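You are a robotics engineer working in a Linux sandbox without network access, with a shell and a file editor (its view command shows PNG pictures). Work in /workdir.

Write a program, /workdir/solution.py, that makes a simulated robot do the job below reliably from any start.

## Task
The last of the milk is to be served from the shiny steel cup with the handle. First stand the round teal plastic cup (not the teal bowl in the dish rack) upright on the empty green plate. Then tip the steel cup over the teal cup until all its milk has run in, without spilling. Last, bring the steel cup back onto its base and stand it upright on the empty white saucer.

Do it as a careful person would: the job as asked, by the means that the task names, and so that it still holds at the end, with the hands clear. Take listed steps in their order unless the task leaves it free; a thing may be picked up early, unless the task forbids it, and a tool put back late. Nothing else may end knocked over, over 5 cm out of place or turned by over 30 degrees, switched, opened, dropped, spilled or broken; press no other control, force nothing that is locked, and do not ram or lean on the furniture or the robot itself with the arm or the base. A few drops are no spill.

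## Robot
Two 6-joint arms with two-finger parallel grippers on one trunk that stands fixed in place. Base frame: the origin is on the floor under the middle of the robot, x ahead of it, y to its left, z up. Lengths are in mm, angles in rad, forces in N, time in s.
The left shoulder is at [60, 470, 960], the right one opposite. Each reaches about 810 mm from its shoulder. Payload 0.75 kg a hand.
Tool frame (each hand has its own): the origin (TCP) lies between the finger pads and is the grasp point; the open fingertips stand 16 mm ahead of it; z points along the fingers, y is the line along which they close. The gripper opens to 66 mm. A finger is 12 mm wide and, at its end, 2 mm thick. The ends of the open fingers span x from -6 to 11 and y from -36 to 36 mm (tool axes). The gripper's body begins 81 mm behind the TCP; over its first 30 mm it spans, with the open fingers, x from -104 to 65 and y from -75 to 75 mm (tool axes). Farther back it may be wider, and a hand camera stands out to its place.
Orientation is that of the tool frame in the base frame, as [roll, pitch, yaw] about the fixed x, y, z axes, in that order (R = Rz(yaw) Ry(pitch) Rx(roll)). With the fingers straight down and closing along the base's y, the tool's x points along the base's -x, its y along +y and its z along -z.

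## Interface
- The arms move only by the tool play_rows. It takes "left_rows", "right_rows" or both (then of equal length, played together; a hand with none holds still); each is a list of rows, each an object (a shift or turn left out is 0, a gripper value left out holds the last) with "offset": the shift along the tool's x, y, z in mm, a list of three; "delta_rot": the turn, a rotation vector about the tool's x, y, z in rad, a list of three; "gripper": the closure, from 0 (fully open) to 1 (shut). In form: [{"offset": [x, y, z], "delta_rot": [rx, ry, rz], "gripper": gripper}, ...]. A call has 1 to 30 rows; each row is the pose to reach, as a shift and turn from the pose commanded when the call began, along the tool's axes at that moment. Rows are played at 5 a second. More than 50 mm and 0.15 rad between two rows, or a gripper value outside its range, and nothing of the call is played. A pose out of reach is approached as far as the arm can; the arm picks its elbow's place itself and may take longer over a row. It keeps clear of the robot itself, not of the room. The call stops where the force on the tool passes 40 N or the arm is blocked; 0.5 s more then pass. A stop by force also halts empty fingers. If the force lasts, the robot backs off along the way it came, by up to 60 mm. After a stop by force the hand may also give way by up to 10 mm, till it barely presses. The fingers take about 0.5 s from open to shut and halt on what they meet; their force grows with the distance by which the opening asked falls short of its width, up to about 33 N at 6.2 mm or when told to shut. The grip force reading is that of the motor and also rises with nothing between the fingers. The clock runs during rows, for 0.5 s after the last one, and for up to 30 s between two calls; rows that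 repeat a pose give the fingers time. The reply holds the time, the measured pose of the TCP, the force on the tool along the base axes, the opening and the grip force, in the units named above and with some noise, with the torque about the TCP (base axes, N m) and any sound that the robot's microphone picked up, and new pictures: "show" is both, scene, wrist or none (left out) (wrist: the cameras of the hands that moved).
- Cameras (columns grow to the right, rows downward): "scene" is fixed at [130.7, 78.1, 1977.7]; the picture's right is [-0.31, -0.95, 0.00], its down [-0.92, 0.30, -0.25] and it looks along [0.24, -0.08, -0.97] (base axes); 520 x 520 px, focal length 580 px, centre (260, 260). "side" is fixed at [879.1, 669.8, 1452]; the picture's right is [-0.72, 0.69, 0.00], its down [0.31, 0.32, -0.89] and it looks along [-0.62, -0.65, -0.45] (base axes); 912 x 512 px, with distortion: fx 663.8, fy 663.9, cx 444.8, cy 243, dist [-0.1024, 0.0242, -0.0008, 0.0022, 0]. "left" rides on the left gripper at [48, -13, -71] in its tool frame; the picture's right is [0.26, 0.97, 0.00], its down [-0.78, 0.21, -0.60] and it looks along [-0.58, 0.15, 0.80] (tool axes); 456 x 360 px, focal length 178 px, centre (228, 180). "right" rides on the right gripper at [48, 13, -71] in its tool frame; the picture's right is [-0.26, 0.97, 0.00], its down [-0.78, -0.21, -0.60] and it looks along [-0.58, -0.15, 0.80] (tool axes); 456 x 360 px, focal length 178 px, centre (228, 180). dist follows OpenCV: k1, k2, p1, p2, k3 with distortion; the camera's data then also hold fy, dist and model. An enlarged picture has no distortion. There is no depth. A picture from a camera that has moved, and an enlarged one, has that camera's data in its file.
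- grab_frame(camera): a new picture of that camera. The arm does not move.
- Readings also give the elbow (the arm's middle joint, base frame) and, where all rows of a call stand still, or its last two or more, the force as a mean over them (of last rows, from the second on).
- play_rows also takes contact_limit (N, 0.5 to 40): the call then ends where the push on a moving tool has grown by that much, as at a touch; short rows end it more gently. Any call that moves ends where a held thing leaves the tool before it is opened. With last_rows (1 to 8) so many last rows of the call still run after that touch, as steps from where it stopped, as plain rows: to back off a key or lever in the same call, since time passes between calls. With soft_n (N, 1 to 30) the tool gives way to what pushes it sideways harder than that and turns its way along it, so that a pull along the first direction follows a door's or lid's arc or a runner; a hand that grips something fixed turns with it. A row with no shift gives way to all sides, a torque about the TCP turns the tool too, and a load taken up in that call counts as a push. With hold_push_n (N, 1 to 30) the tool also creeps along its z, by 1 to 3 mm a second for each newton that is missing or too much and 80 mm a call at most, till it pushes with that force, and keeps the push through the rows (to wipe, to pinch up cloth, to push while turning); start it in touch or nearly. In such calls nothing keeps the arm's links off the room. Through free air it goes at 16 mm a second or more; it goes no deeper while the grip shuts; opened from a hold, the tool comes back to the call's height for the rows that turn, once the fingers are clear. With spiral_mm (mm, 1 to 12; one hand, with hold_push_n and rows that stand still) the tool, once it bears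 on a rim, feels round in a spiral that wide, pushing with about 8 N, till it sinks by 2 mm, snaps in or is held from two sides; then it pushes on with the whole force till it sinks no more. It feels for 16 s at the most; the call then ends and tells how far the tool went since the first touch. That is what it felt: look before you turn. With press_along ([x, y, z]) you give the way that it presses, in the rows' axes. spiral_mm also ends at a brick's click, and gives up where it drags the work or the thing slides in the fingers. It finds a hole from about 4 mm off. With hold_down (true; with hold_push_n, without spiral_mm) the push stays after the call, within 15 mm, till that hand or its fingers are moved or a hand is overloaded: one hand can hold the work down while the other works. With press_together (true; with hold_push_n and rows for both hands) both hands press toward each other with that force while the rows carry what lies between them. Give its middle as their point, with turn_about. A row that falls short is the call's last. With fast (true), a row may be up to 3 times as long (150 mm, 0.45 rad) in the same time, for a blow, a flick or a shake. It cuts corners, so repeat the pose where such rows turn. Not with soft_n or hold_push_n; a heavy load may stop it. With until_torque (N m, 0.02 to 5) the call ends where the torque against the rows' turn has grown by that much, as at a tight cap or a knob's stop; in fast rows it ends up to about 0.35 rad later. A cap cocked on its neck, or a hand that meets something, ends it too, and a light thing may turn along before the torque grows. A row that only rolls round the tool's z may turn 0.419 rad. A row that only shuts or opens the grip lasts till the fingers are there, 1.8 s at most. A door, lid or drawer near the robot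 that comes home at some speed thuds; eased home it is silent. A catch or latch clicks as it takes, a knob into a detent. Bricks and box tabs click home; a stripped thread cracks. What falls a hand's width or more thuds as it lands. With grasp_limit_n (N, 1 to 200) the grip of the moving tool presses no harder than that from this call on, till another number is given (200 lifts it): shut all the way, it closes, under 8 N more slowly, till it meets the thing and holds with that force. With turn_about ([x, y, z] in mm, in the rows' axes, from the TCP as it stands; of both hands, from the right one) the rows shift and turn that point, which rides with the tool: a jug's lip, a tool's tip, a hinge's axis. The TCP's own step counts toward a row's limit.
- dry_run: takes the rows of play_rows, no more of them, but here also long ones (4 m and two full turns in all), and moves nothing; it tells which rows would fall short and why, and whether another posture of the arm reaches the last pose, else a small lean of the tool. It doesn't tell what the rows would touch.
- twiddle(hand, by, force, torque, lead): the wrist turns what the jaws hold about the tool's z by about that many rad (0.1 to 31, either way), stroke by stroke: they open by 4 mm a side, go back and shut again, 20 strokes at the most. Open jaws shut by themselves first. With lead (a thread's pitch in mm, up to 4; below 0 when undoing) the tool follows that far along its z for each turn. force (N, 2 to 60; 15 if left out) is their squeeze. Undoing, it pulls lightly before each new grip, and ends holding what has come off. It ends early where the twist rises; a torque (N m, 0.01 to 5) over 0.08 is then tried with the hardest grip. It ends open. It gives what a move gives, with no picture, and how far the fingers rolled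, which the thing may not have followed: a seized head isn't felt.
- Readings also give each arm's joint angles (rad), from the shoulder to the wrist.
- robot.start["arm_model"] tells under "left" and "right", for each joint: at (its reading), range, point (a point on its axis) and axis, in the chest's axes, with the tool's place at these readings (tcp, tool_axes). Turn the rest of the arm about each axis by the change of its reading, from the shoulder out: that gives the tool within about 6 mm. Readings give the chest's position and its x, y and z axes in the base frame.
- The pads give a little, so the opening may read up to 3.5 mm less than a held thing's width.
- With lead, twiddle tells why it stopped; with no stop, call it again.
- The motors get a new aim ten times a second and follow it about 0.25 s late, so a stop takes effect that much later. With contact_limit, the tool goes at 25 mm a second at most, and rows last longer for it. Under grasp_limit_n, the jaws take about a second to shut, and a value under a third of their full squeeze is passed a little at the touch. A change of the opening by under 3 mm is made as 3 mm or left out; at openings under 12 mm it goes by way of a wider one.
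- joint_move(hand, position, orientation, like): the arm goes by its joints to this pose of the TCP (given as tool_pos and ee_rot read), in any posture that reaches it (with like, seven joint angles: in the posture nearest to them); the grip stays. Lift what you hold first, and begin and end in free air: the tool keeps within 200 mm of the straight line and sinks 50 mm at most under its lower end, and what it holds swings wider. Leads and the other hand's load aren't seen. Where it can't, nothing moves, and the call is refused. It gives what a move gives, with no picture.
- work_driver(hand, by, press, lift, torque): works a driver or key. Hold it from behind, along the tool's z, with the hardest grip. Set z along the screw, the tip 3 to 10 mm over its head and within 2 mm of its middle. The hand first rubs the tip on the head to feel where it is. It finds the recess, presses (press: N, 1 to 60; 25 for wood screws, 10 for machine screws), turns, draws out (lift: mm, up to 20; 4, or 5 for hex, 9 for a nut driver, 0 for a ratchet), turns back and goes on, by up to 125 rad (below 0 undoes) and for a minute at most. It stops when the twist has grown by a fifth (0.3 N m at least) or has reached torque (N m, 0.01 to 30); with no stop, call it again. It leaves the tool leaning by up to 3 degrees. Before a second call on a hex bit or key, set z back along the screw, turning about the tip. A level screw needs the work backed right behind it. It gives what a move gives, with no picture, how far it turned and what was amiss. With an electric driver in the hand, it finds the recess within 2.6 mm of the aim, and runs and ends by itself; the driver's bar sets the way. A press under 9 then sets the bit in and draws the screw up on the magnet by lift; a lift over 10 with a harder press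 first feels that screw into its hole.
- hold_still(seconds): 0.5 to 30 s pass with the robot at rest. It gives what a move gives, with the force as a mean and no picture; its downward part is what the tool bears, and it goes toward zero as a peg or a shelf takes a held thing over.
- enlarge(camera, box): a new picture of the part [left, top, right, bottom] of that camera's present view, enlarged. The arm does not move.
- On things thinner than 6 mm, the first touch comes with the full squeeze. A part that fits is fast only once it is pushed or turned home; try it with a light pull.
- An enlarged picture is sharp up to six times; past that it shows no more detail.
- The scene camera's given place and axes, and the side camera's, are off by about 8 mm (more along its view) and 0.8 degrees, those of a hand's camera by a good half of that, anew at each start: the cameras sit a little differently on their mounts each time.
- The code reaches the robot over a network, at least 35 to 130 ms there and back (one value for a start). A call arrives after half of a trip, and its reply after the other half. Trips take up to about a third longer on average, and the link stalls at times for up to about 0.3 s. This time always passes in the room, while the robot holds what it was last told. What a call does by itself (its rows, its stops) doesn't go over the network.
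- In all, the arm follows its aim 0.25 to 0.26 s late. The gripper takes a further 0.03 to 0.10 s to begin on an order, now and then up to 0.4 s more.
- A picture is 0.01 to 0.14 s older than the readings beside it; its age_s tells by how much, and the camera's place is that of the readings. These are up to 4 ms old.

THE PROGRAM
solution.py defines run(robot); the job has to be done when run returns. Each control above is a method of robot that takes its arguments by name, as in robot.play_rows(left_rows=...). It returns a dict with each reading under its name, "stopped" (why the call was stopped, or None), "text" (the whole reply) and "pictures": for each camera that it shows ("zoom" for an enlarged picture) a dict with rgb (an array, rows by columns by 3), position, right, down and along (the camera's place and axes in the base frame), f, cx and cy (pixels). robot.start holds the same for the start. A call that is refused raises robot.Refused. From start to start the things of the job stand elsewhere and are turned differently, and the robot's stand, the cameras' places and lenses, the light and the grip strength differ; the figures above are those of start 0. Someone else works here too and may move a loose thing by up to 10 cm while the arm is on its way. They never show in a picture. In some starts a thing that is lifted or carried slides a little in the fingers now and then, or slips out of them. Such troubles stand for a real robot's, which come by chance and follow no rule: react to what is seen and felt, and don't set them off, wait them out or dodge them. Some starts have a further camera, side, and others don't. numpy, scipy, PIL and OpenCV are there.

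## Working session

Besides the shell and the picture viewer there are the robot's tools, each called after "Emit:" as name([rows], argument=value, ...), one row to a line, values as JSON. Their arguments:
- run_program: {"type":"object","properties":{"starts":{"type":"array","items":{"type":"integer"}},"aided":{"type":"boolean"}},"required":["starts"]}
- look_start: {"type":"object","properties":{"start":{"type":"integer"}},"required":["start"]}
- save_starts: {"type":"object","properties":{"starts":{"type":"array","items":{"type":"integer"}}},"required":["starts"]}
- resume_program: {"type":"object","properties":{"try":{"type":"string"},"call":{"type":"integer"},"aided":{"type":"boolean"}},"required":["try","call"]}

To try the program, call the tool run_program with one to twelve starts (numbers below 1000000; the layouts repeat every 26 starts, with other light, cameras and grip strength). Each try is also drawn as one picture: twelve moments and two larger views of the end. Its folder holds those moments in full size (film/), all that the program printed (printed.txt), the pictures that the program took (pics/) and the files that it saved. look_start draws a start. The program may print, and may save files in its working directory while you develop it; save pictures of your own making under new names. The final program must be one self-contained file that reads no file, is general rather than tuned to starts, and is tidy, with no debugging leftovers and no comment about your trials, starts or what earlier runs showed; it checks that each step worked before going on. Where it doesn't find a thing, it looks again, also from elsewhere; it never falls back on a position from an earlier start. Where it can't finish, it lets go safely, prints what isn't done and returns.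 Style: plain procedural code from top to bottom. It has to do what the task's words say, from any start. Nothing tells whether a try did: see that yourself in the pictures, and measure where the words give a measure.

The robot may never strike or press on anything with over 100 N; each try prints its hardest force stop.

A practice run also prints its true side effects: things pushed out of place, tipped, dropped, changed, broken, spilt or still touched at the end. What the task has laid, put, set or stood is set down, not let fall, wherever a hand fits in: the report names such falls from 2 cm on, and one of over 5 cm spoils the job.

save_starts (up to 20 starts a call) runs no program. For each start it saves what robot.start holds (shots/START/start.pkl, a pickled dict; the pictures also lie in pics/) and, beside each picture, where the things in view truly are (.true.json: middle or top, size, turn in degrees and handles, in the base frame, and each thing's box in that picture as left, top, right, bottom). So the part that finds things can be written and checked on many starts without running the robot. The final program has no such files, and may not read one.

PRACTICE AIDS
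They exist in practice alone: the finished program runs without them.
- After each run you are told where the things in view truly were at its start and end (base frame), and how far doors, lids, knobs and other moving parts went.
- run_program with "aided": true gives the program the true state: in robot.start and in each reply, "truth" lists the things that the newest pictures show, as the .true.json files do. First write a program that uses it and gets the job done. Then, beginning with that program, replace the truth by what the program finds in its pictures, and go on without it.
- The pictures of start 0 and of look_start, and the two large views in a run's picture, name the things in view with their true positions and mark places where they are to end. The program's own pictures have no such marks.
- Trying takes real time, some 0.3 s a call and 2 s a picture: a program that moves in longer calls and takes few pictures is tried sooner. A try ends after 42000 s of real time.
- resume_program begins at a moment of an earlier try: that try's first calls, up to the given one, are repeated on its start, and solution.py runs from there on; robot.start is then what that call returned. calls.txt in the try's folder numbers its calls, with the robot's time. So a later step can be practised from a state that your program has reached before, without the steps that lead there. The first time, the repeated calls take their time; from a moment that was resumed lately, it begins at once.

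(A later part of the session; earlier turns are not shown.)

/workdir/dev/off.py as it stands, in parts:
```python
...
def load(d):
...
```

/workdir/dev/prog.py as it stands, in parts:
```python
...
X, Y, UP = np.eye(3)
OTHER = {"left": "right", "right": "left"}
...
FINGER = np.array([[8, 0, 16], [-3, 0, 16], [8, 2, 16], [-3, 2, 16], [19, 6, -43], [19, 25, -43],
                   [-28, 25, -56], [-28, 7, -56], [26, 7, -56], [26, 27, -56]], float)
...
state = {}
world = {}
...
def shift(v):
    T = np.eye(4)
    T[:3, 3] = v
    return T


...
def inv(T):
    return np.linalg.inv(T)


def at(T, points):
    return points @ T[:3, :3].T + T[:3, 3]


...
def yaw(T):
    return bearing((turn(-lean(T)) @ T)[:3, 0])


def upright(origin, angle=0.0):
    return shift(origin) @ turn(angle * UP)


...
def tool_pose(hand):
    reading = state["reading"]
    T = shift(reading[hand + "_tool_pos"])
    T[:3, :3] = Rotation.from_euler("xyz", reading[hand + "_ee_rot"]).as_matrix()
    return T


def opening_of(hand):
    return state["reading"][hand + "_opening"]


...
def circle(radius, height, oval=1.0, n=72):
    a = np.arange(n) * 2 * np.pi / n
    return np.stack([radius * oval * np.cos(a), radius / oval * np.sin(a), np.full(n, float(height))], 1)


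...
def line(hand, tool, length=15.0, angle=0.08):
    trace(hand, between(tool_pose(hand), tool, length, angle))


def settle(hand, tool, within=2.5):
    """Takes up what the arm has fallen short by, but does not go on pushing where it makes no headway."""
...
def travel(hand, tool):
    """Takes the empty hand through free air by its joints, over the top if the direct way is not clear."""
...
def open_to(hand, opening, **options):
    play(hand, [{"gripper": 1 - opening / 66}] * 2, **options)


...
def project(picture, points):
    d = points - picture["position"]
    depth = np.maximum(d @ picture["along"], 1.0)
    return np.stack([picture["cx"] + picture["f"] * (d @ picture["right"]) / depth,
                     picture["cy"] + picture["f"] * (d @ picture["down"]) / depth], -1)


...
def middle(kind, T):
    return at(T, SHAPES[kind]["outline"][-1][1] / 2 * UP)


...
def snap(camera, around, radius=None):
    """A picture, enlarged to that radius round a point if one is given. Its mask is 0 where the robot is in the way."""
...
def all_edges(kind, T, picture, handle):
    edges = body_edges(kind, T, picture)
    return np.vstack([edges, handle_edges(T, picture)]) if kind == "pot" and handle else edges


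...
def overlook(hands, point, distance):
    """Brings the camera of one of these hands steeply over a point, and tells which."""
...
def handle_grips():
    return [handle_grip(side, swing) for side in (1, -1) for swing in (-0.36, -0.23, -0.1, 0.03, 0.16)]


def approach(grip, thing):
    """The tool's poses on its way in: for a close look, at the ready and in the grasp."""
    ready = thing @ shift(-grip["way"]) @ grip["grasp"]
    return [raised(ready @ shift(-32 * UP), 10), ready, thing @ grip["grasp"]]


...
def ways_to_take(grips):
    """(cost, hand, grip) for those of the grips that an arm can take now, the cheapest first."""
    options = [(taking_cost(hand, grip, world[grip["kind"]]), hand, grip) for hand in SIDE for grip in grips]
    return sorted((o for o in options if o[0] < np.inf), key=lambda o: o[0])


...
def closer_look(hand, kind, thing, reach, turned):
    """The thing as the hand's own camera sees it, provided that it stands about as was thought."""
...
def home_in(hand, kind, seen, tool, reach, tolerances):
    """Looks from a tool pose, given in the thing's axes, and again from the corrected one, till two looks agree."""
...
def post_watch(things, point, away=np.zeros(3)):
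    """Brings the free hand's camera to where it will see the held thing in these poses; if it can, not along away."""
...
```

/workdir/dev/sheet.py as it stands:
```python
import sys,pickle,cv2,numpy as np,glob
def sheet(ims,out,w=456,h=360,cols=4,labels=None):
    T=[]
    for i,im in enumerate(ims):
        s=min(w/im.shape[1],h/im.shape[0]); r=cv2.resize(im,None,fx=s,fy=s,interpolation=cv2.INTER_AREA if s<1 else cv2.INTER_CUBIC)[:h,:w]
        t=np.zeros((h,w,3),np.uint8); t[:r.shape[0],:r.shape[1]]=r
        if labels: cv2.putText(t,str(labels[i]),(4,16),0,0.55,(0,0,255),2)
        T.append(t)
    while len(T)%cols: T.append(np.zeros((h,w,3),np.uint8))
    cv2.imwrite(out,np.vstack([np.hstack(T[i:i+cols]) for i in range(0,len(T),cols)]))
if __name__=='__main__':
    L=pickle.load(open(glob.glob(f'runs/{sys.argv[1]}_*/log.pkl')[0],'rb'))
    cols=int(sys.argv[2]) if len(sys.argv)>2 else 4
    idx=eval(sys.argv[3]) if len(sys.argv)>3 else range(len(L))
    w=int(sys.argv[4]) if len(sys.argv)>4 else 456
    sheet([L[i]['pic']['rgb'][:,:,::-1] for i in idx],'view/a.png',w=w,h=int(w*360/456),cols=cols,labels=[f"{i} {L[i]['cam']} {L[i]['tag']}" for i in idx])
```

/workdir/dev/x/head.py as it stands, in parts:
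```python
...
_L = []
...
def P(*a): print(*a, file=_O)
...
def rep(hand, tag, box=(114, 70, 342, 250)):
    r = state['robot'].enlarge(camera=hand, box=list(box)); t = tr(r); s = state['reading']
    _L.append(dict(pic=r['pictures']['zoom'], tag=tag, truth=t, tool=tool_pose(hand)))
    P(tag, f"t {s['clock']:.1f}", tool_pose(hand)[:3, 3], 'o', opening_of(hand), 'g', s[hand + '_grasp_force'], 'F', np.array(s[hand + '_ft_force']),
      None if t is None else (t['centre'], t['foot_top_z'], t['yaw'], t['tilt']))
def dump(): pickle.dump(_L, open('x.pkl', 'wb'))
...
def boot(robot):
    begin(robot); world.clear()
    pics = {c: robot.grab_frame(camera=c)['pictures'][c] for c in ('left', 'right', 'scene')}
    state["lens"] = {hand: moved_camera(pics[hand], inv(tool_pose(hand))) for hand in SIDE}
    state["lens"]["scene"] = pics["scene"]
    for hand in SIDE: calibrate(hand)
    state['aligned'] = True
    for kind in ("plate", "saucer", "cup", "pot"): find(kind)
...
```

```bash
cd /workdir; sed -n 300,600p dev/p3.py
```

```text
def back_off():
    """Draws the hand back the way it came, lifts it by the shoulder, and opens it."""
    (hand, way), state["retreat"] = state["retreat"], None
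    start = tool_pose(hand)
    out = [inverse(hand, tool) for tool in between(start, shift(1.15 * way) @ start, 7, 0.1)]
    follow(hand, out + [out[-1] - [0, lift, 0, 0, 0, 0] for lift in (0.02, 0.045, 0.07, 0.09)])
    open_to(hand, 66)


def let_go():
    held = state["held"]
    state["retreat"], state["held"] = (held["hand"], -held_pose()[:3, :3] @ held["way"]), None
    open_to(held["hand"], held["opening"] + 2)
    back_off()


def put_down(spot):
    """Lowers what is held till the arm no longer sinks, so that it stands before the fingers open."""
    held = state["held"]
    hand, bottom = held["hand"], spot[2, 3] - (2 if held["kind"] == "cup" else 18)
    line(hand, raised(spot, max(held_pose()[2, 3] - spot[2, 3] - 11, -2)) @ held["grasp"], 4)
    short = 0.0
    for _ in range(24):
        before = held_pose()[2, 3]
        if short > 5.5 or before < bottom:
            break
        try:
            line(hand, shift(-3 * UP) @ tool_pose(hand), 3)
        except Stopped:
            break
        short = max(short + 2.3 - (before - held_pose()[2, 3]), 0)
    note(held["kind"], held_pose())
    let_go()


def put_back():
    """Stands what is held on the counter, near where it was taken from, so that the job can go on from there."""
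    held = state["held"]
    hand, kind, thing = held["hand"], held["kind"], held_pose()
    if not held["aloft"]:
        put_down(upright(thing[:3, 3], yaw(thing)))
        return
    places = free_places(kind, np.radians(np.arange(90, 271, 30)), (45, 90, 140, 220))
    options = [(price + holding_cost(hand, held, [goal, raised(goal, LIFT)]), goal)
               for price, goal in (with_outlook(places) if kind == "pot" else places)]
    best = (np.inf, world[kind])
    for price, goal in sorted(options, key=lambda o: o[0]):
        if price < best[0]:
            way = [raised(T, LIFT) @ held["grasp"] for T in between(raised(thing, -held["level"]), goal, 100, 0.6)]
            best = min(best, (price + cost(hand, way, own(held), held["opening"]), goal), key=lambda o: o[0])
    spot = raised(best[1], held["level"])
    carry(raised(spot, LIFT + held["sag"]))
    put_down(spot)


# ---------------------------------------------------------------- one hand's camera guides the other hand

def post_watch(things, point, away=np.zeros(3)):
    """Brings the free hand's camera to where it will see the held thing in these poses; if it can, not along away."""
    held = state["held"]
    eye, options = OTHER[held["hand"]], []
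    points, radii = map(np.concatenate, zip(*(balls(held["hand"], T @ held["grasp"]) for T in things)))
    for heading in bearing(point - SHOULDER[eye]) + np.radians(np.arange(-75, 76, 15)):
        for pitch, distance in ((0.7, 280), (0.9, 280), (1.1, 280), (0.7, 340), (0.9, 340), (0.6, 420), (0.8, 420)):
            tool = looking(eye, heading, pitch, point, distance)
            mine, my_radii = balls(eye, tool, 66.0)
            if np.min(np.linalg.norm(mine[:, None] - points, axis=2) - my_radii[:, None] - radii) < 50:
                continue
            ray = unit(at(tool, state["lens"][eye]["position"]) - point)
            aside = np.linalg.norm(np.cross(points - point, ray), axis=1) - radii
            hidden = np.sum(np.maximum(1 - aside[(points - point) @ ray > 30] / 70, 0) ** 2) / len(things)
            price = hidden + distance / 200 + abs(pitch - 0.85) + max(compass(heading) @ away, 0)
            options.append((price + cost(eye, [tool], opening=66.0), tool))
    tool = cheapest(options)[1]
    if tool is None:
        raise Trouble("the free hand finds no place to watch from")
    travel(eye, tool)
    state["watch"] = None


def guide(base, place):
    """Sees how the held thing lies to its base, which the holding arm takes to be at place.

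    Corrects the grasp for how the thing has turned in the fingers, and returns the corrected place.
    """
    held, thing, known = state["held"], held_pose(), state["watch"]
    eye, kind = OTHER[held["hand"]], held["kind"]
    guess = raised(thing, -held["level"]) if known is None else standing(known) @ shift(-place) @ thing
    reach, strict = (65, 1.0) if known is None else (20, 0.75)
    seen = sight(eye, kind, guess, reach, kind == "pot", 0.12, strict=strict)
    if seen is None:
        state["missed"].append(kind)
        held["sag"] = SAG
        raise Trouble(f"the {NAMES[kind]} is not seen in the hand")
    if known is None:
        known = state["watch"] = sight(eye, base, world[base], 55, behind=(kind, seen), strict=0.85)
    elif not still_there(eye, base, known, (kind, seen)):
        known = None
    if known is None:
        moved = search_round(eye, base, world[base][:2, 3], 140)
        if moved is not None:
            note(base, moved)
        raise Trouble(f"the {NAMES[base]} is not where it was")
    relative, tool = inv(standing(known)) @ seen, tool_pose(held["hand"])
    if kind == "cup":
        relative = relative @ turn((yaw(thing) - yaw(relative)) * UP)
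    thing = turn_about(tool[:3, 3], rotation(relative @ inv(thing))) @ thing
    held["grasp"] = inv(thing) @ tool
    place = thing[:3, 3] - relative[:3, 3]
    # A picture tells least about the distance along its view, so that is weighed against the height the arm reads.
    ray = unit(middle(kind, seen) - lens(eye)["position"])
    miss = place[2] - world[base][2, 3] - held["level"]
    if abs(miss) > 32:
        raise Trouble(f"the {NAMES[kind]} is not seen where the hand holds it")
    return place - ray * miss * ray[2] / (ray[2] ** 2 + 0.8)


def stand_on(dish):
    """Stands what is held in the middle of a dish, and checks that it stays there."""
    held = state["held"]
    hand, kind = held["hand"], held["kind"]
    park(OTHER[hand])
    spot = best_stand(hand, held, dish)[1]
    if spot is None:
        raise Trouble(f"the {hand} arm does not reach the {NAMES[dish]}")
    place = world[dish][:3, 3] + held["level"] * UP
    carry(upright(place + 52 * UP, yaw(spot)))
    post_watch([spot, raised(spot, 40)], spot[:3, 3] + 40 * UP)
    within = 8 if kind == "cup" else 3.5
    for _ in range(5):
        place = guide(dish, place)
        spot = upright(place + WELL * UP, yaw(spot))
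        if steps(held_pose(), raised(spot, 15), within + 2, 0.06) == 1 and apart(held_pose(), spot) < within:
            break
        across = raised(spot, max(held_pose()[2, 3] - spot[2, 3] - 12, 15))
        way = between(held_pose(), across, 6, 0.04) + between(across, raised(spot, 15), 6, 1)
        trace(hand, [T @ held["grasp"] for T in way])
        settle(hand, raised(spot, 15) @ held["grasp"])
    put_down(spot)
    guess = standing(state["watch"]) @ upright(WELL * UP, yaw(spot))
    seen = sight(OTHER[hand], kind, guess, 25, kind == "pot", strict=0.85)
    if seen is None or seen[:3, 2] @ guess[:3, 2] < np.cos(0.2) or apart(seen, guess) > 0.7 * LEEWAY[kind]:
        raise Trouble(f"the {NAMES[kind]} is not seen upright in the middle of the {NAMES[dish]}")
    state["stood"].add(kind)


# ---------------------------------------------------------------- the job

def tip(cup, heading, start, end, rows):
    """Goes evenly from one (tilt, gap) over the cup to another."""
    held = state["held"]
    stages = np.linspace(start, end, rows + 1)[1:]
    trace(held["hand"], [tipped(held["grasp"], cup, heading, *stage) @ held["grasp"] for stage in stages])
    check_hold()


def pour():
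    """Tips the pot low over the cup, briskly enough for a steady stream, till well past where it is empty."""
    held = state["held"]
    hand, heading = held["hand"], best_pour(held["hand"], held)[1]
    if heading is None:
        raise Trouble(f"the {hand} arm does not reach the teal cup")
    poses = pour_poses(held, world["cup"][:3, 3], heading)
    cup = world["cup"][:3, 3] + held["level"] * UP
    carry(raised(poses[0], held["level"]))
    post_watch(poses, world["cup"][:3, 3] + 80 * UP, np.cross(UP, poses[2][:3, 1]))
    cup = guide("cup", cup)
    try:
        for start, end in zip(POUR, POUR[1:]):
            tip(cup, heading, start[:2], end[:2], end[2])
            cup = guide("cup", cup)
            if not 70 < end[0] < 115:
                settle(hand, tipped(held["grasp"], cup, heading, *end[:2]) @ held["grasp"], 3)
        state["reading"] = state["robot"].hold_still(seconds=4)
        state["poured"] = tilt_of(held_pose()) > 115
    finally:
        if holding():
            tilt = tilt_of(held_pose())
            tip(cup, heading, (tilt, 12), (tilt, 30), 4)
            tip(cup, heading, (tilt, 30), (0, 50), int(tilt / 4) + 1)
    if not state["poured"]:
        raise Trouble("the steel cup was not tipped far enough")


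def cup_to_plate():
    takes = ways_to_take(rim_grips("cup"))[:40]
    choice = cheapest((price + best_stand(hand, grip, "plate")[0], (hand, grip)) for price, hand, grip in takes)[1]
    if choice is None:
        raise Trouble("neither arm reaches both the teal cup and the green plate")
    take(*choice)
    stand_on("plate")


def serve():
    """Takes the pot by its handle, pours if that is still to do and stands it on the saucer; or first turns it."""
    options = [(taking + lifting_place(hand, grip, world["pot"])[0] + serving_cost(hand, grip), (hand, grip))
               for taking, hand, grip in ways_to_take(handle_grips())]
    price, choice = cheapest(options)
    if price > min(serving_costs().values()) + 1.5:
        turning_price, turning = turning_plan()
        if turning_price + 1.5 + state["turns"] < price:
            hand, grip, goal = turning
            take(hand, grip)
            state["turns"] += 1
            slide(goal)
            put_back()
            return
    if choice is None:
        raise Trouble("neither arm can take the steel cup and do the rest with it")
    take(*choice)
    held = state["held"]
    pot = raised(held_pose(), -held["level"])
    nearer = lifting_place(held["hand"], held, pot)[1]
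    if nearer is None:
        raise Trouble("the steel cup stands too far away to be lifted")
    if apart(nearer, pot) > 5:
        slide(nearer)
    if not state["poured"]:
        pour()
    stand_on("saucer")


def clear_hands():
    """Puts back what is still held and takes both hands away from the things."""
    if state["held"]:
        hand = state["held"]["hand"]
        open_to(hand, 0)
        if holding():
            park(OTHER[hand])
            put_back()
        else:
            let_go()
    if state["retreat"]:
        back_off()
    for hand in SIDE:
        park(hand)


def undone():
    checks = [(stands_on("cup", "plate"), "the teal cup does not stand on the green plate"),
              (state["poured"], "the milk is not poured"),
              (stands_on("pot", "saucer"), "the steel cup does not stand on the saucer")]
    return [words for done, words in checks if not done]


def give_up(robot):
    """Lets go as safely as can be: where it is held, if the thing can't be put back."""
    for attempt in range(4):
        try:
            if attempt > 1 and state["held"]:
                thing = held_pose()
                put_down(upright(np.r_[thing[:2, 3], COUNTER + state["held"]["level"]], yaw(thing)))
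            clear_hands()
            return
        except (Trouble, robot.Refused) as trouble:
            print("The hands are not yet clear, because", trouble)


def run(robot):
    world.clear()
    state.update(robot=robot, reading=robot.start, held=None, retreat=None, watch=None, poured=False, turns=0)
    state.update(missed=[], failed=[], stood=set(), fresh=None, aligned=False, strength=STRENGTH)
    state["drift"] = {hand: np.zeros(6) for hand in SIDE}
    state["lens"] = {hand: moved_camera(robot.start["pictures"][hand], inv(tool_pose(hand))) for hand in SIDE}
    state["lens"]["scene"] = robot.start["pictures"]["scene"]
    uncalibrated = list(SIDE)
    for _ in range(20):
        try:
            while uncalibrated:
                calibrate(uncalibrated.pop())
            clear_hands()
            for kind in ("plate", "saucer", "cup", "pot"):
                if kind != state["fresh"]:
                    find(kind)
            state["fresh"] = None
            if not stands_on("cup", "plate"):
                cup_to_plate()
            elif undone():
                serve()
            elif milk_in_cup():
                print("Done: the milk is in the teal cup on the green plate, and the steel cup stands on the saucer.")
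                return
            else:
                print("Not done: the steel cup has been emptied, but no milk is to be seen in the teal cup.")
                return
        except (Trouble, robot.Refused) as trouble:
            print("Trying again, because", trouble)
    give_up(robot)
    print("Not done:", "; ".join(undone()) or "the last look at the result is missing")
```

```bash
cd /workdir; cat dev/x/head.py; cat dev/x/x7.py; cat dev/wrap.py; cat dev/x/v.py
```

```text
# ======================= experiment =======================
import pickle
np.set_printoptions(precision=1, suppress=True, linewidth=200)
_L = []
_O = open('out.txt', 'w', buffering=1)
def P(*a): print(*a, file=_O)
def begin(robot):
    state.update(robot=robot, reading=robot.start, held=None, retreat=None, watch=None, poured=False, turns=0)
    state.update(missed=[], failed=[], stood=set(), fresh=None, aligned=False, strength=STRENGTH)
    state["drift"] = {hand: np.zeros(6) for hand in SIDE}
    state["reading"] = robot.hold_still(seconds=0.5)
    return min(SIDE, key=opening_of)
def tr(r):
    t = r.get('truth') or []
    t = t['things'] if isinstance(t, dict) else t
    for x in t:
        if x['name'] == 'milk pot': return x
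def rep(hand, tag, box=(114, 70, 342, 250)):
    r = state['robot'].enlarge(camera=hand, box=list(box)); t = tr(r); s = state['reading']
    _L.append(dict(pic=r['pictures']['zoom'], tag=tag, truth=t, tool=tool_pose(hand)))
    P(tag, f"t {s['clock']:.1f}", tool_pose(hand)[:3, 3], 'o', opening_of(hand), 'g', s[hand + '_grasp_force'], 'F', np.array(s[hand + '_ft_force']),
      None if t is None else (t['centre'], t['foot_top_z'], t['yaw'], t['tilt']))
def dump(): pickle.dump(_L, open('x.pkl', 'wb'))
def fast(hand, tag, box=(114, 70, 342, 250)):
    r = state['robot'].enlarge(camera=hand, box=list(box)); t = tr(r)
    if hand + '_opening' in r: state['reading'] = r
    _L.append(dict(pic=r['pictures']['zoom'], tag=tag, truth=t, tool=tool_pose(hand)))
    P(tag, 't', r.get('clock'), 'z', round(tool_pose(hand)[2, 3], 1), 'o', r.get(hand + '_opening'), 'g', r.get(hand + '_grasp_force'),
      None if t is None else (t['centre'], t['foot_top_z'], t['yaw'], t['tilt']))
def boot(robot):
    begin(robot); world.clear()
    pics = {c: robot.grab_frame(camera=c)['pictures'][c] for c in ('left', 'right', 'scene')}
    state["lens"] = {hand: moved_camera(pics[hand], inv(tool_pose(hand))) for hand in SIDE}
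    state["lens"]["scene"] = pics["scene"]
    for hand in SIDE: calibrate(hand)
    state['aligned'] = True
    for kind in ("plate", "saucer", "cup", "pot"): find(kind)
def bar_grip(side, swing, pitch, zb, height=52.3):
    fingers = np.cos(pitch) * compass(side * (swing - np.pi / 2)) - np.sin(pitch) * UP
    grasp = frame(np.array([72.4, 0, height]), fingers, np.cross(HANDLE[1] - HANDLE[2], fingers))
    return {"kind": "pot", "grasp": grasp @ shift([-1.8, 0, -zb]), "way": (41 - zb) * fingers, "opening": 20.0, "side": side, "cost": 4 * (swing + 0.1) ** 2}
def top_grip(side, swing, pitch, zb, flip, x=54.0):
    fingers = np.cos(pitch) * compass(side * (swing - np.pi / 2)) - np.sin(pitch) * UP
    along = unit(HANDLE[1] - HANDLE[0]); p = HANDLE[0] + along * (x - 31) / along[0]
    grasp = frame(p, fingers, flip * np.cross(along, fingers))
    return {"kind": "pot", "grasp": grasp @ shift([-1.8, 0, -zb]), "way": (41 - zb) * fingers, "opening": 22.0, "side": side, "cost": 4 * (swing + 0.1) ** 2}
def side_pic(tag):
    cam = 'side'
    try:
        if 'side' not in state: state['side'] = state['robot'].grab_frame(camera='side')['pictures']['side']
    except Exception: return
    p = state['side']; p = dict(p, f=p.get('f', p.get('fx')))
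    c = held_pose()[:3, 3] + 40 * UP + 30 * held_pose()[:3, 0]; uv = project(p, c); r = 95 * pixels_per_mm(p, c)
    box = [int(uv[0] - r), int(uv[1] - r), int(uv[0] + r), int(uv[1] + r)]
    pic = state['robot'].enlarge(camera='side', box=box)['pictures']['zoom']; w = pic['rgb'].shape[1]
    pic['rgb'] = pic['rgb'][:, w // 2 - 320: w // 2 + 320]
    _L.append(dict(pic=pic, tag='side ' + tag, truth={'tilt': 0}))
ON_PADS = 0
def take2(hand, grip, final):
    """looks as for grip, goes in as for final"""
    kind, origin = 'pot', world['pot']
    overlook([hand], middle(kind, origin), 250)
    seen = closer_look(hand, kind, origin, 45, False)
    seen = upright(seen[:3, 3], yaw(seen))
    look, ready, _ = approach(grip, np.eye(4))
    travel(hand, seen @ look)
    seen = home_in(hand, kind, seen, look, 32, (11, 11, 14))
    open_to(hand, final["opening"])
    line(hand, seen @ ready, 10)
    seen = home_in(hand, kind, seen, ready, 12, (2.5, 2.5, 3.5, 5))
    tool = seen @ final["grasp"]; back = -seen[:3, :3] @ final["way"]
    line(hand, shift(back) @ tool, 5, 0.06); settle(hand, shift(back) @ tool, 2)
    line(hand, shift(0.4 * back) @ tool, 6); line(hand, tool, 4); settle(hand, tool, 2)
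    rep(hand, 'in')
    open_to(hand, 0, grasp_limit_n=200)
    tool = tool_pose(hand); thing = turn_about(tool[:3, 3], -lean(seen)) @ seen
    state["held"] = dict(final, hand=hand, grasp=inv(thing) @ tool, level=thing[2, 3] - origin[2, 3], width=opening_of(hand), aloft=False, sag=0)
def watch(h, n, dt=0.5):
    for k in range(n):
        state['reading'] = state['robot'].hold_still(seconds=dt); rep(h, f'  w{k}')
def run(robot):
    h = begin(robot); base = tool_pose(h)
    try:
        line(h, raised(base, 14), 4); settle(h, raised(base, 14), 2); rep(h, 'up')
        for k in range(10):
            line(h, raised(base, 20), 4); line(h, raised(base, 10), 4); rep(h, f'jig{k}')
    except Trouble as e:
        P(e); rep(h, 'end')
    dump()

# ======================= dev wrapper =======================
import builtins, pickle, sys, time, traceback
_OUT = open('out.txt', 'w', buffering=1); _LOG = []; _T = {'truth': None, 'clock': 0, 'calls': 0, 'pics': 0}
_TN = {'cup': 'plastic cup', 'plate': 'bread plate', 'saucer': 'saucer', 'pot': 'milk pot'}
np.set_printoptions(precision=1, suppress=True, linewidth=200)
def _p(*a): builtins.print(f"[{_T['clock']:6.1f} c{_T['calls']}]", *a, file=_OUT)
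def print(*a): _p('PRINT', *a); builtins.print(*a)
def _true(kind):
    for t in _T['truth'] or []:
        if t['name'] == _TN[kind]: return t
def _ts(kind):
    t = _true(kind)
    if not t: return ''
    c = np.array(t['centre']); a = np.radians(t['yaw'] + (180 if kind == 'pot' else 0))
    if kind == 'pot' and t['tilt'] < 20: c = c - 18 * compass(a)
    return f"true {c[:2]} foot {t['foot_top_z'][0]} yaw {(np.degrees(a) + 180) % 360 - 180:.0f} tilt {t['tilt']}"
def _ps(T): return 'None' if T is None else f"{T[:3, 3]} yaw {np.degrees(yaw(T)):.0f} lean {np.degrees(lean(T))[:2]}"
class _Robot:
    def __init__(s, r): s.r = r; s.start = r.start; s.Refused = r.Refused
    def __getattr__(s, name):
        def call(**k):
            _T['calls'] += 1
            r = getattr(s.r, name)(**k)
            _T['clock'] = r.get('clock', _T['clock'])
            if r.get('truth') is not None and r.get('pictures'):
                tr = r['truth']; _T['truth'] = tr['things'] if isinstance(tr, dict) else tr
            if name in ('play_rows', 'hold_still'):
                h = 'left' if 'left_rows' in k else 'right'
                extra = [l for l in r['text'].split('\n') if any(w in l.lower() for w in ('sound', 'heard', 'short', 'stopp', 'slip', 'left the'))]
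                if r['stopped'] or extra: _p('   !!', r['stopped'], extra)
                if _VERBOSE and name == 'play_rows':
                    _p('    ', h, len(k[h + '_rows']), np.array(r[h + '_tool_pos']), 'F', np.array(r[h + '_ft_force']), 'o', r[h + '_opening'], 'q', np.degrees(np.array(r[h + '_joint angles']))[[0, 1, 3, 4, 5, 6]])
            return r
        return call
_fit = fit
def fit(kind, guess, picture, *a):
    t = time.process_time(); score, T = _fit(kind, guess, picture, *a)
    stack = [f.name for f in traceback.extract_stack()[-7:-1] if not f.name.startswith('_') and f.name not in ('sight', 'call', 'run')]
    pic = {k: v for k, v in picture.items() if isinstance(k, str)}; pic['mask'] = pic['mask'].astype(np.uint8)
    _LOG.append(dict(pic=pic, cam=_T['cam'], kind=kind, guess=guess, args=a, T=T, score=score, tag=stack[-1], truth=_T['truth'], clock=_T['clock'], read={k: v for k, v in state['reading'].items() if k not in ('pictures', 'text', 'arm_model', 'truth')}))
    _p(f"  #{len(_LOG) - 1} {stack[-1]} {_T['cam']} {kind} {score:.2f} {_ps(T)} moved {T[:3, 3] - guess[:3, 3]} {_ts(kind)}")
    return score, T
_snap = snap
def snap(camera, *a):
    _T['cam'] = camera; _T['pics'] += 1
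    return _snap(camera, *a)
def _trace(name, show=lambda *a: '', after=lambda r, *a: None):
    f = globals()[name]
    def _g(*a, **k):
        try: _p(name, show(*a))
        except Exception as e: _p(name, 'LOGERR', repr(e))
        r = f(*a, **k)
        try: s = after(r, *a)
        except Exception as e: s = 'LOGERR ' + repr(e)
        if s: _p('  ->', s)
        return r
    globals()[name] = _g
def _peek(tag):
    if not _PEEK: return
    cam = 'side' if 'side' in _T['cams'] else 'scene'
    p = _T['cams'][cam]; p = dict(p, f=p.get('f', p.get('fx')))
    c = held_pose()[:3, 3] + 30 * held_pose()[:3, 2] if state['held'] else tool_pose(_T['hand'])[:3, 3]
    uv = project(p, c); r = 130 * pixels_per_mm(p, c); H, W = p['rgb'].shape[:2]
    box = [int(np.clip(uv[0] - r, 0, W - 30)), int(np.clip(uv[1] - r, 0, H - 30)), int(np.clip(uv[0] + r, 30, W)), int(np.clip(uv[1] + r, 30, H))]
    pic = state['robot'].enlarge(camera=cam, box=box)['pictures']['zoom']
    _LOG.append(dict(pic=pic, cam=cam, kind=None, tag=tag, truth=_T['truth'], clock=_T['clock']))
    _p(f"  #{len(_LOG) - 1} peek {tag}", _ts(state['held']['kind']) if state['held'] else '', '| held', _ps(held_pose()) if state['held'] else '')
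def _own(h):
    if not _PEEK: return
    pic = state['robot'].enlarge(camera=h, box=[114, 70, 342, 250])['pictures']['zoom']
    _LOG.append(dict(pic=pic, cam=h, kind=None, tag='own %.1f' % opening_of(h), truth=_T['truth'], clock=_T['clock']))
_trace('calibrate', lambda h: h, lambda r, h: str(state['lens'][h]['position']))
_trace('take', lambda h, g: (_T.update(hand=h), f"{h} {g['kind']} side={g.get('side')} q={np.degrees(inverse(h, world[g['kind']] @ g['grasp']))}")[1],
       lambda r, h, g: (_peek('taken'), _own(h), f"opening {opening_of(h)} level {state['held']['level']:.1f} grasp off {(inv(g['grasp']) @ state['held']['grasp'])[:3, 3]}")[2])
_trace('carry', _ps, lambda r, g: (_peek('carried'), f"{_ps(held_pose())} opening {opening_of(state['held']['hand'])}")[1])
_trace('slide', _ps, lambda r, g: (_peek('slid'), f"{_ps(held_pose())} opening {opening_of(state['held']['hand'])}")[1])
_trace('put_down', _ps, lambda r, s: _peek('put'))
_trace('let_go', lambda: (_peek('letgo'), _ps(held_pose()))[1])
_trace('guide', lambda *a: '', lambda r, *a: f"place {r} held {_ps(held_pose())}")
_trace('post_watch', lambda *a: '', lambda r, *a: (lambda h: f"{h} {tool_pose(h)[:3, 3]} q={np.degrees(inverse(h, tool_pose(h)))}")(OTHER[state['held']['hand']]))
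_trace('tip', lambda c, h, a, b, n: f'to {b}')
for _n in ('pour', 'clear_hands', 'overlook'): _trace(_n)
_trace('stand_on', lambda d: d)
def _dump():
    for e in _LOG:
        p = e['pic'] = dict(e['pic'])
        p['rgb'] = cv2.imencode('.jpg', p['rgb'], [cv2.IMWRITE_JPEG_QUALITY, 96, cv2.IMWRITE_JPEG_SAMPLING_FACTOR, cv2.IMWRITE_JPEG_SAMPLING_FACTOR_444])[1]
        if 'mask' in p: p['mask'] = cv2.imencode('.png', p['mask'].astype(np.uint8))[1]
    pickle.dump(_LOG, open('log.pkl', 'wb'))
_run = run
def run(robot):
    _T['cams'] = robot.start['pictures']
    try: _run(_Robot(robot))
    except Exception: _p(traceback.format_exc()); builtins.print('CRASH', traceback.format_exc()[-400:])
    finally:
        _p('end; pictures', _T['pics']); _dump()
import sys,pickle
from sheet import sheet
L=pickle.load(open(f'runs/{sys.argv[1]}/x.pkl','rb'))
idx=eval(sys.argv[2]) if len(sys.argv)>2 else range(len(L))
idx=[i for i in idx if i<len(L)]
cols=int(sys.argv[3]) if len(sys.argv)>3 else 5; w=int(sys.argv[4]) if len(sys.argv)>4 else 320
sheet([L[i]['pic']['rgb'][:,:,::-1] for i in idx],'view/a.png',w=w,h=int(w*360/456),cols=cols,labels=[f"{i} {L[i]['tag']}" for i in idx])
```

```bash
cd /workdir; cp dev/prog.py solution.py; for i in 3 4 5 6; do echo "--- x$i"; cat dev/x/x$i.py; done; ls runs | tail -30; grep -n "take \|#.*closer_look\|-> opening" runs/033_start44/out.txt | sed -n 1,40p | cut -c1-230
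```

```text
--- x3
def run(robot):
    h = begin(robot); rep(h, 'start'); base = tool_pose(h)
    P(list(robot.dry_run(**{h + '_rows': [{}]}).keys()))
    try:
        line(h, raised(base, 34), 4); settle(h, raised(base, 34), 1.5); rep(h, 'up')
        for k in range(8):
            line(h, raised(tool_pose(h), 3), 5); fast(h, f'up{k}')
            if state['reading'][h + '_grasp_force'] < 28 or abs(opening_of(h) - 9.4) > 0.3: break
    except Trouble as e:
        P(e)
    for k in range(14): fast(h, f'w{k}')
    dump()
--- x4
def run(robot):
    boot(robot)
    try:
        for pitch, zb in ((0.54, 2), (0.54, -3), (0.35, -3), (0.35, -10)):
            grips = [bar_grip(s, w, pitch, zb) for s in (1, -1) for w in (-0.36, -0.23, -0.1, 0.03, 0.16)]
            price, h, grip = ways_to_take(grips)[0]
            P('=====', pitch, zb, h, round(price, 2)); take(h, grip); T = tool_pose(h); rep(h, f'p{pitch} z{zb}')
            spot = held_pose()
            line(h, raised(T, 22), 4); settle(h, raised(T, 22), 2); rep(h, ' up'); side_pic('up')
            for f in (12, 8, 5, 2):
                open_to(h, 0, grasp_limit_n=f); rep(h, f'  f{f}')
                if _L[-1]['truth']['tilt'] > 15: break
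            open_to(h, 0, grasp_limit_n=200); rep(h, ' again')
            put_down(spot); clear_hands(); find('pot')
    except Trouble as e:
        P(e)
    dump()
--- x5
def run(robot):
    boot(robot)
    try:
        price, h, grip = ways_to_take(handle_grips())[0]
        swing = min((-0.36, -0.23, -0.1, 0.03, 0.16), key=lambda w: np.abs(handle_grip(grip['side'], w)['grasp'] - grip['grasp']).sum())
        take2(h, grip, bar_grip(grip['side'], swing, PITCH, ZB)); T = tool_pose(h); rep(h, 'shut'); side_pic('shut')
        line(h, raised(T, 22), 4); settle(h, raised(T, 22), 2); rep(h, ' up'); side_pic('up')
        line(h, raised(T, 62), 10); rep(h, ' high')
        watch(h, 9); side_pic('end')
    except Trouble as e:
        P(e); rep(h, 'end')
    dump()
--- x6
def run(robot):
    h = begin(robot); base = tool_pose(h)
    try:
        open_to(h, 19)
        T = raised(base, RAISE) @ shift(DEEPER * UP)
        line(h, T, 3); settle(h, T, 1.5); rep(h, 'in'); open_to(h, 0); rep(h, 'shut')
        T = tool_pose(h)
        for k in range(14):
            line(h, raised(tool_pose(h), 6), 6); rep(h, f'up{k}')
        watch(h, 5)
    except Trouble as e:
        P(e); rep(h, 'end')
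    dump()
032_start16
032_start20
032_start22
032_start23
032_start3
032_start37
032_start4
032_start5
032_start6
032_start7
032_start9
033_start40
033_start41
033_start43
033_start44
033_start45
033_start47
033_start50
033_start51
033_start58
033_start62
033_start63
033_start66
034_start44
035_start44
036_start44
037_start44
038_start44
039_start44
040_start44
21:[  19.3 c22] take right cup side=0 q=[ 30.2  32.9  65.2  -6.2  64.2 -17.5]
24:[  30.8 c24]   #8 closer_look right cup 0.81 [ 600.6 -234.2  897.7] yaw -59 lean [ 1.8 -1.6] moved [ 5.7 -0.5 -2.3] true [ 597. -234.] foot 900.0 yaw -13 tilt 0
26:[  33.1 c26]   #9 closer_look right cup 0.85 [ 597.9 -232.6  899.2] yaw -59 lean [ 2.5 -2.4] moved [-2.7  1.6  1.5] true [ 597. -234.] foot 900.0 yaw -13 tilt 0
30:[  37.2 c30]   #10 closer_look right cup 0.74 [ 597.7 -232.3  898.7] yaw -59 lean [ 1.8 -1.8] moved [-0.2  0.3 -0.4] true [ 597. -234.] foot 900.0 yaw -13 tilt 0
35:[  43.6 c35]   -> opening 5.5 level -1.2 grasp off [0.1 0.4 2.5]
81:[  84.5 c66] take left pot side=-1 q=[-28.7  30.1  85.4 -71.5  27.5  94.4]
84:[  91.1 c68]   #27 closer_look left pot 0.50 [624.8 144.7 893. ] yaw -139 lean [ 1.8 -0.4] moved [ 4.2  7.5 -7. ] true [620.6 141.8] foot 900.0 yaw -139 tilt 0
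85:[  91.1 c69]   #28 closer_look left pot 0.51 [622.6 144.5 895.6] yaw -141 lean [ 1.2 -0.5] moved [ 2.   7.3 -4.4] true [620.6 141.8] foot 900.0 yaw -139 tilt 0
87:[  97.0 c71]   #29 closer_look left pot 0.71 [622.7 136.4 899.1] yaw -141 lean [-0.4 -2.2] moved [ 0.1 -8.2  3.5] true [620.6 141.8] foot 900.0 yaw -139 tilt 0
90:[ 100.6 c74]   #30 closer_look left pot 0.48 [622.  136.8 904. ] yaw -141 lean [-0.3 -2.1] moved [-0.7  0.4  4.9] true [620.6 141.8] foot 900.0 yaw -139 tilt 0
91:[ 100.6 c75]   #31 closer_look left pot 0.55 [623.7 135.6 902.3] yaw -140 lean [-0.8 -3.2] moved [ 1.7 -1.2 -1.7] true [620.6 141.8] foot 900.0 yaw -139 tilt 0
96:[ 105.2 c80]   -> opening 9.4 level -0.4 grasp off [0.5 0.8 0.9]
```

```bash
cd /workdir; grep -n "take .* pot" runs/033_start41/out.txt | cut -c1-200; cat > dev/x/x8.py <<'EOF'
def other_eye(h, grip, seen):
    state['held'] = dict(grip, hand=h)
    try: post_watch([seen], at(seen, np.array([72.0, 0, 52])))
    finally: state['held'] = None
def eye_pic(h, point, tag, r=60):
    pic = snap(OTHER[h], point, r)
    _L.append(dict(pic={k: v for k, v in pic.items() if isinstance(k, str) and k != 'mask'}, tag='eye ' + tag, truth={'tilt': 0}))
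def run(robot):
    boot(robot)
    try:
        price, h, grip = ways_to_take(handle_grips())[0]
        P(h, grip['side'], price)
        kind, origin = 'pot', world['pot']
        other_eye(h, grip, origin)
        overlook([h], middle(kind, origin), 250)
        seen = closer_look(h, kind, origin, 45, False)
        seen = upright(seen[:3, 3], yaw(seen))
        look, ready, _ = approach(grip, np.eye(4))
        travel(h, seen @ look)
        seen = home_in(h, kind, seen, look, 32, (11, 11, 14))
        open_to(h, 20)
        line(h, seen @ ready, 10)
        seen = home_in(h, kind, seen, ready, 12, (2.5, 2.5, 3.5, 5))
        _L.append(dict(seen=seen, lens=dict(state['lens'][h], rgb=None), tag='meta', pic=dict(rgb=np.zeros((36, 45, 3), np.uint8)), grip=grip, hand=h))
        for zb in (41, 28, 16, 10, 6, 2, -2, -6, -10, -14, -18, -22):
            tool = seen @ grip['grasp'] @ shift((7 - zb) * UP)
            line(h, tool, 4); settle(h, tool, 1.2)
            rep(h, f'z{zb} open', (60, 40, 396, 305)); _L[-1]['rel'] = inv(seen) @ tool_pose(h); _L[-1]['opening'] = opening_of(h)
            P('    bar in tool', at(inv(tool_pose(h)) @ seen, np.array([72.4, 0, 52.3])))
            eye_pic(h, at(seen, np.array([60.0, 0, 52])), f'z{zb}')
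        open_to(h, 0, grasp_limit_n=200); rep(h, 'shut', (60, 40, 396, 305)); eye_pic(h, at(seen, np.array([60.0, 0, 52])), 'shut')
    except Trouble as e:
        P(e); rep(h, 'end')
    dump()
EOF
cat dev/prog.py dev/x/head.py dev/x/x8.py > solution.py; sed -n 55,66p runs/033_start41/calls.txt | cut -c1-160
```

```text
73:[  76.4 c60] take left pot side=-1 q=[-22.9  26.2  92.2 -70.3  55.3 113.2]
55 72.2 s play_rows
56 76.4 s play_rows
57 76.5 s enlarge
58 76.8 s enlarge
59 77.2 s enlarge
60 77.6 s enlarge
61 83.1 s play_rows
62 83.2 s enlarge
63 88.0 s play_rows
64 88.1 s enlarge
65 90.0 s play_rows
66 91.2 s play_rows
```

Emit:
resume_program(try="033_start41", call=60, aided=true)

```text
start 41: the program ran to its end; ended at 139 s after 87 calls; force stops 0; side effects: milk pot is still touched; picture: runs/041_start41/film.png
truly, at the start (base frame, mm): plastic cup middle [615.0, -86.0, 925.0], turned 89.0 degrees; bread plate middle [343.0, -60.0, 911.0], turned -5.0 degrees; milk pot middle [533.0, 119.0, 942.0], turned -3.0 degrees; saucer middle [323.0, 237.0, 911.0], turned -94.0 degrees; wiping cloth middle [564.0, 350.0, 901.0], its own corners [[516.0, 451.0, 901.0], [514.0, 253.0, 901.0], [519.0, 250.0, 903.0], [517.0, 449.0, 904.0]], 53% lying open; strawberry middle [625.0, 514.0, 917.0], turned -91.0 degrees; fruit dish middle [640.0, 510.0, 921.0], turned -90.0 degrees; strawberry middle [657.0, 510.0, 920.0], turned -90.0 degrees; pestle middle [620.0, 680.0, 970.0], turned -90.0 degrees; milk jug middle [657.0, 340.0, 960.0], turned 0.0 degrees
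truly, at the end (base frame, mm): plastic cup middle [344.0, -59.0, 934.0], turned 117.0 degrees; bread plate middle [343.0, -60.0, 911.0], turned -5.0 degrees; milk pot middle [533.0, 103.0, 945.0], turned 9.0 degrees; saucer middle [323.0, 237.0, 911.0], turned -94.0 degrees; wiping cloth middle [564.0, 350.0, 901.0], its own corners [[516.0, 451.0, 901.0], [514.0, 253.0, 901.0], [519.0, 250.0, 903.0], [517.0, 449.0, 904.0]], 53% lying open; milk jug middle [657.0, 340.0, 960.0], turned 0.0 degrees; strawberry middle [625.0, 514.0, 917.0], turned -91.0 degrees; fruit dish middle [640.0, 510.0, 921.0], turned -90.0 degrees
```

```bash
cd /workdir; export OMP_NUM_THREADS=1 PYTHONPATH=$PYTHONPATH:dev; cat runs/041_start41/out.txt | cut -c1-200; python3 dev/x/v.py 041_start41 "[1,5,9,13,17,21,23,25,2,6,10,14,18,22,24,26]" 4 400
```

```text
left -1 0.0
z41 open t 115.5 [476.9 146.2 979.2] o 20.4 g 0.1 F [17.  -5.1 -2.4] ([533.0, 119.0, 942.0], [900.0, 985.0], -3.0, 0)
    bar in tool [ 1.5  0.2 41.2]
z28 open t 119.2 [477.6 134.8 971.9] o 20.4 g 0.0 F [-0.4 -0.1  2.9] ([533.0, 117.0, 942.0], [900.0, 985.0], 0.0, 0)
    bar in tool [ 1.7  0.8 27.7]
z16 open t 122.7 [479.1 124.5 965.5] o 20.4 g 0.1 F [10.4 -2.3 -5.6] ([532.0, 116.0, 942.0], [900.0, 985.0], 2.0, 0)
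    bar in tool [ 2.1  0.5 15.5]
z10 open t 125.2 [480.5 119.6 962. ] o 20.4 g 0.1 F [-11.4   3.9   1.3] ([531.0, 114.0, 942.0], [900.0, 985.0], 4.0, 0)
    bar in tool [ 1.9 -0.4  9.3]
z6 open t 126.1 [480.2 116.8 959.7] o 20.4 g 0.0 F [-13.5   7.6   1.1] ([531.0, 114.0, 942.0], [900.0, 985.0], 4.0, 0)
    bar in tool [1.5 0.3 5.8]
z2 open t 127.7 [481.3 113.2 957.2] o 20.6 g 0.0 F [10.6 -2.8  0.7] ([531.0, 113.0, 942.0], [900.0, 985.0], 5.0, 0)
    bar in tool [ 1.4 -0.4  1.3]
z-2 open t 131.8 [482.1 109.6 955.9] o 20.4 g 0.2 F [15.3 -7.5 -3.1] ([530.0, 110.0, 942.0], [900.0, 985.0], 9.0, 0)
    bar in tool [ 2.3 -0.8 -2.5]
z-6 open t 133.5 [481.  106.7 953.6] o 20.4 g 0.1 F [-13.7   8.    1.8] ([530.0, 110.0, 942.0], [900.0, 985.0], 9.0, 0)
    bar in tool [ 1.9  0.6 -6. ]
z-10 open t 134.5 [481.4 103.9 950.7] o 20.4 g 0.1 F [-13.8   7.3   1. ] ([530.0, 110.0, 942.0], [900.0, 985.0], 9.0, 0)
    bar in tool [  1.1   0.6 -10. ]
z-14 open t 135.6 [482.9 100.9 948.9] o 20.4 g 0.0 F [-13.6   9.3   0.8] ([529.0, 109.0, 942.0], [900.0, 985.0], 11.0, 0)
    bar in tool [  1.2  -0.6 -13.6]
z-18 open t 136.6 [482.9  97.1 947.5] o 20.4 g 0.1 F [-12.7   8.4   1.8] ([529.0, 107.0, 942.0], [900.0, 985.0], 13.0, 0)
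    bar in tool [  2.1  -0.1 -17.5]
z-22 open t 137.7 [482.9  93.2 944.7] o 20.4 g 0.2 F [-14.2   8.    2.3] ([530.0, 105.0, 942.0], [900.0, 985.0], 14.0, 0)
    bar in tool [  1.8   0.3 -22.3]
shut t 138.9 [483.2  90.3 947. ] o 6.7 g 32.9 F [-8.2  4.9  2.8] ([533.0, 103.0, 945.0], [898.0, 992.0], 8.0, 5)
```

View /workdir/view/a.png

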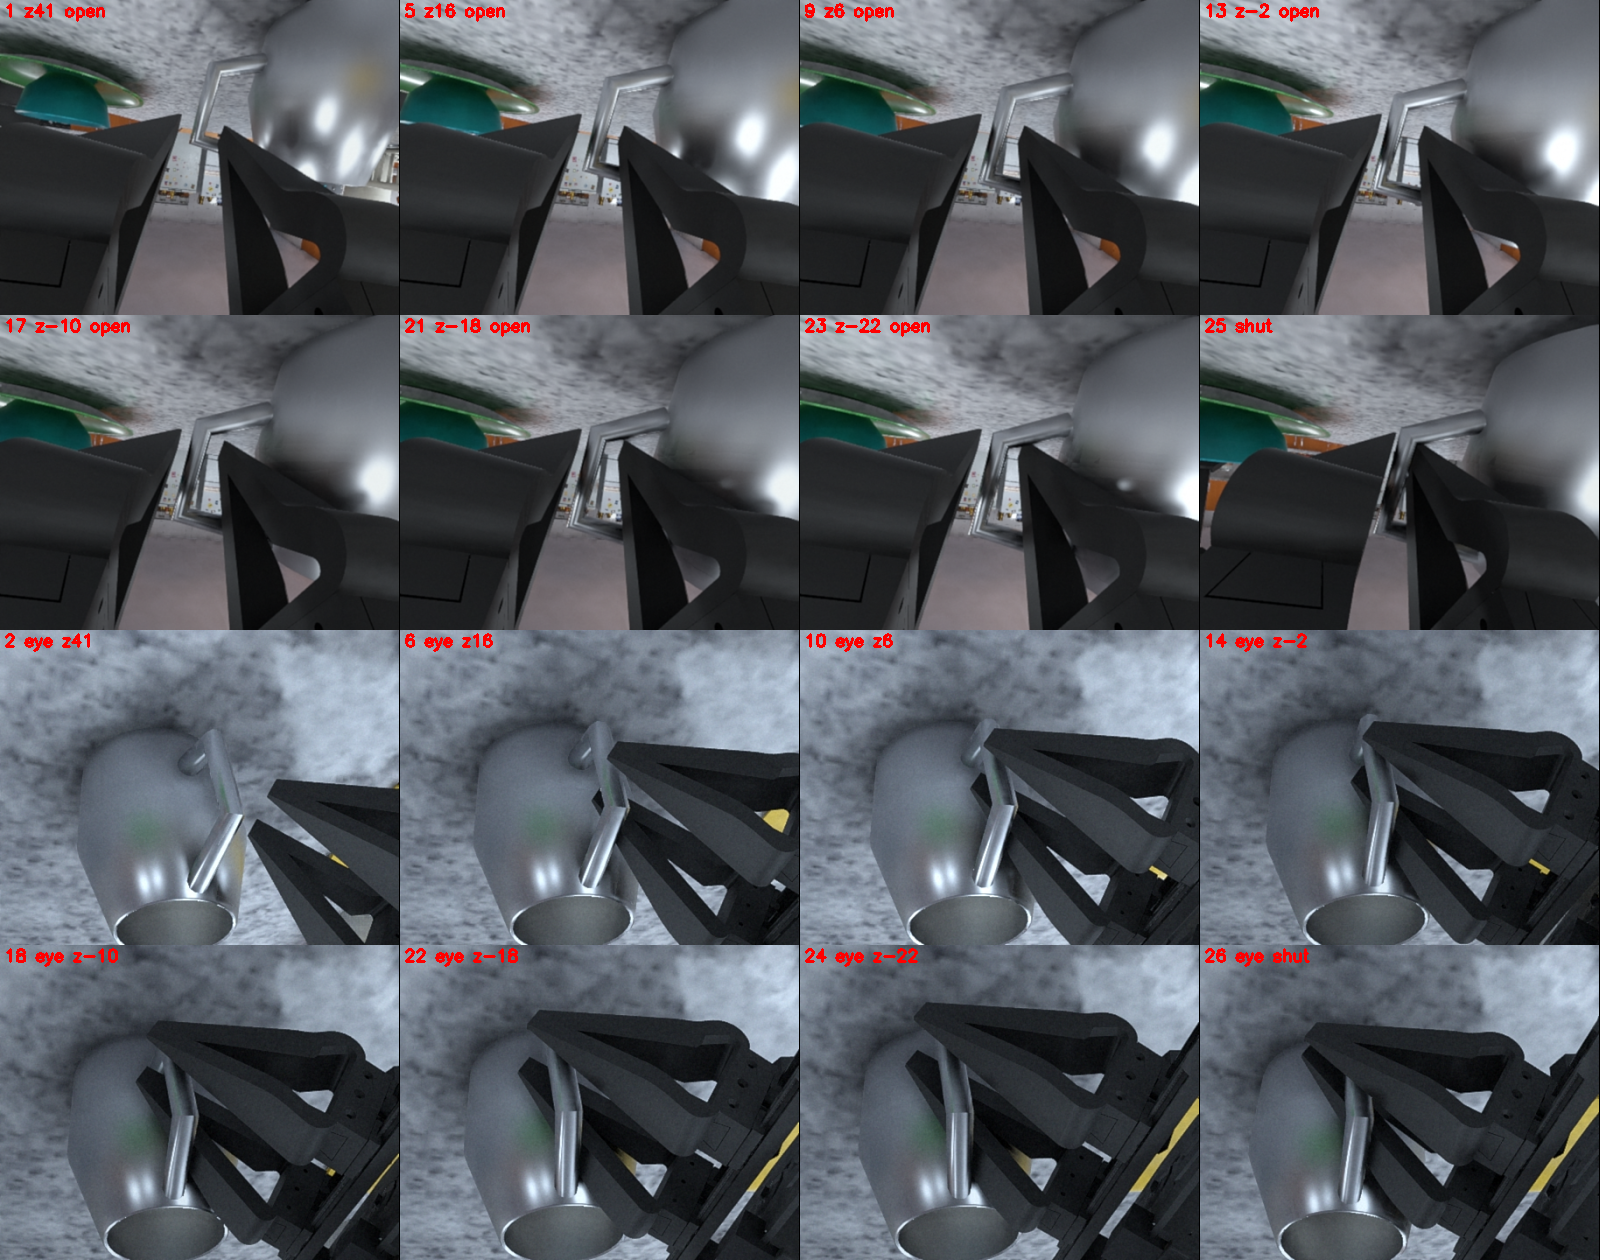

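```bash
cd /workdir; export OMP_NUM_THREADS=1 PYTHONPATH=$PYTHONPATH:dev; cat > dev/x/ov.py <<'EOF'
import sys,pickle,numpy as np,cv2
from prog import *
from sheet import sheet
L=pickle.load(open(f'runs/{sys.argv[1]}/x.pkl','rb'))
meta=L[0]; seen=meta['seen']; out=[];lab=[]
for i in eval(sys.argv[2]):
    e=L[i]; p=dict(e['pic']); im=np.ascontiguousarray(p['rgb'][:,:,::-1])
    if 'tool' in e:
        p['position']=at(e['tool'],np.asarray(meta['lens']['position']))
        ed=all_edges('pot',seen,p,True)
        for r in ed:
            a,b=project(p,at(seen,r[:3])),project(p,at(seen,r[3:6])); cv2.line(im,tuple(a.astype(int)),tuple(b.astype(int)),(0,0,255),1)
        for s in (1,-1):
            for q in project(p,at(e['tool'],(FINGER+e['opening']/2*Y)*[1,s,1])): cv2.circle(im,tuple(q.astype(int)),3,(0,255,0),-1)
    out.append(im);lab.append(f"{i} {e['tag']}")
sheet(out,'view/a.png',w=int(sys.argv[4]),h=int(int(sys.argv[4])*360/456),cols=int(sys.argv[3]),labels=lab)
EOF
python3 dev/x/ov.py 041_start41 "[1,3,5,2,4,6]" 3 640
```

```text
(no output)
```

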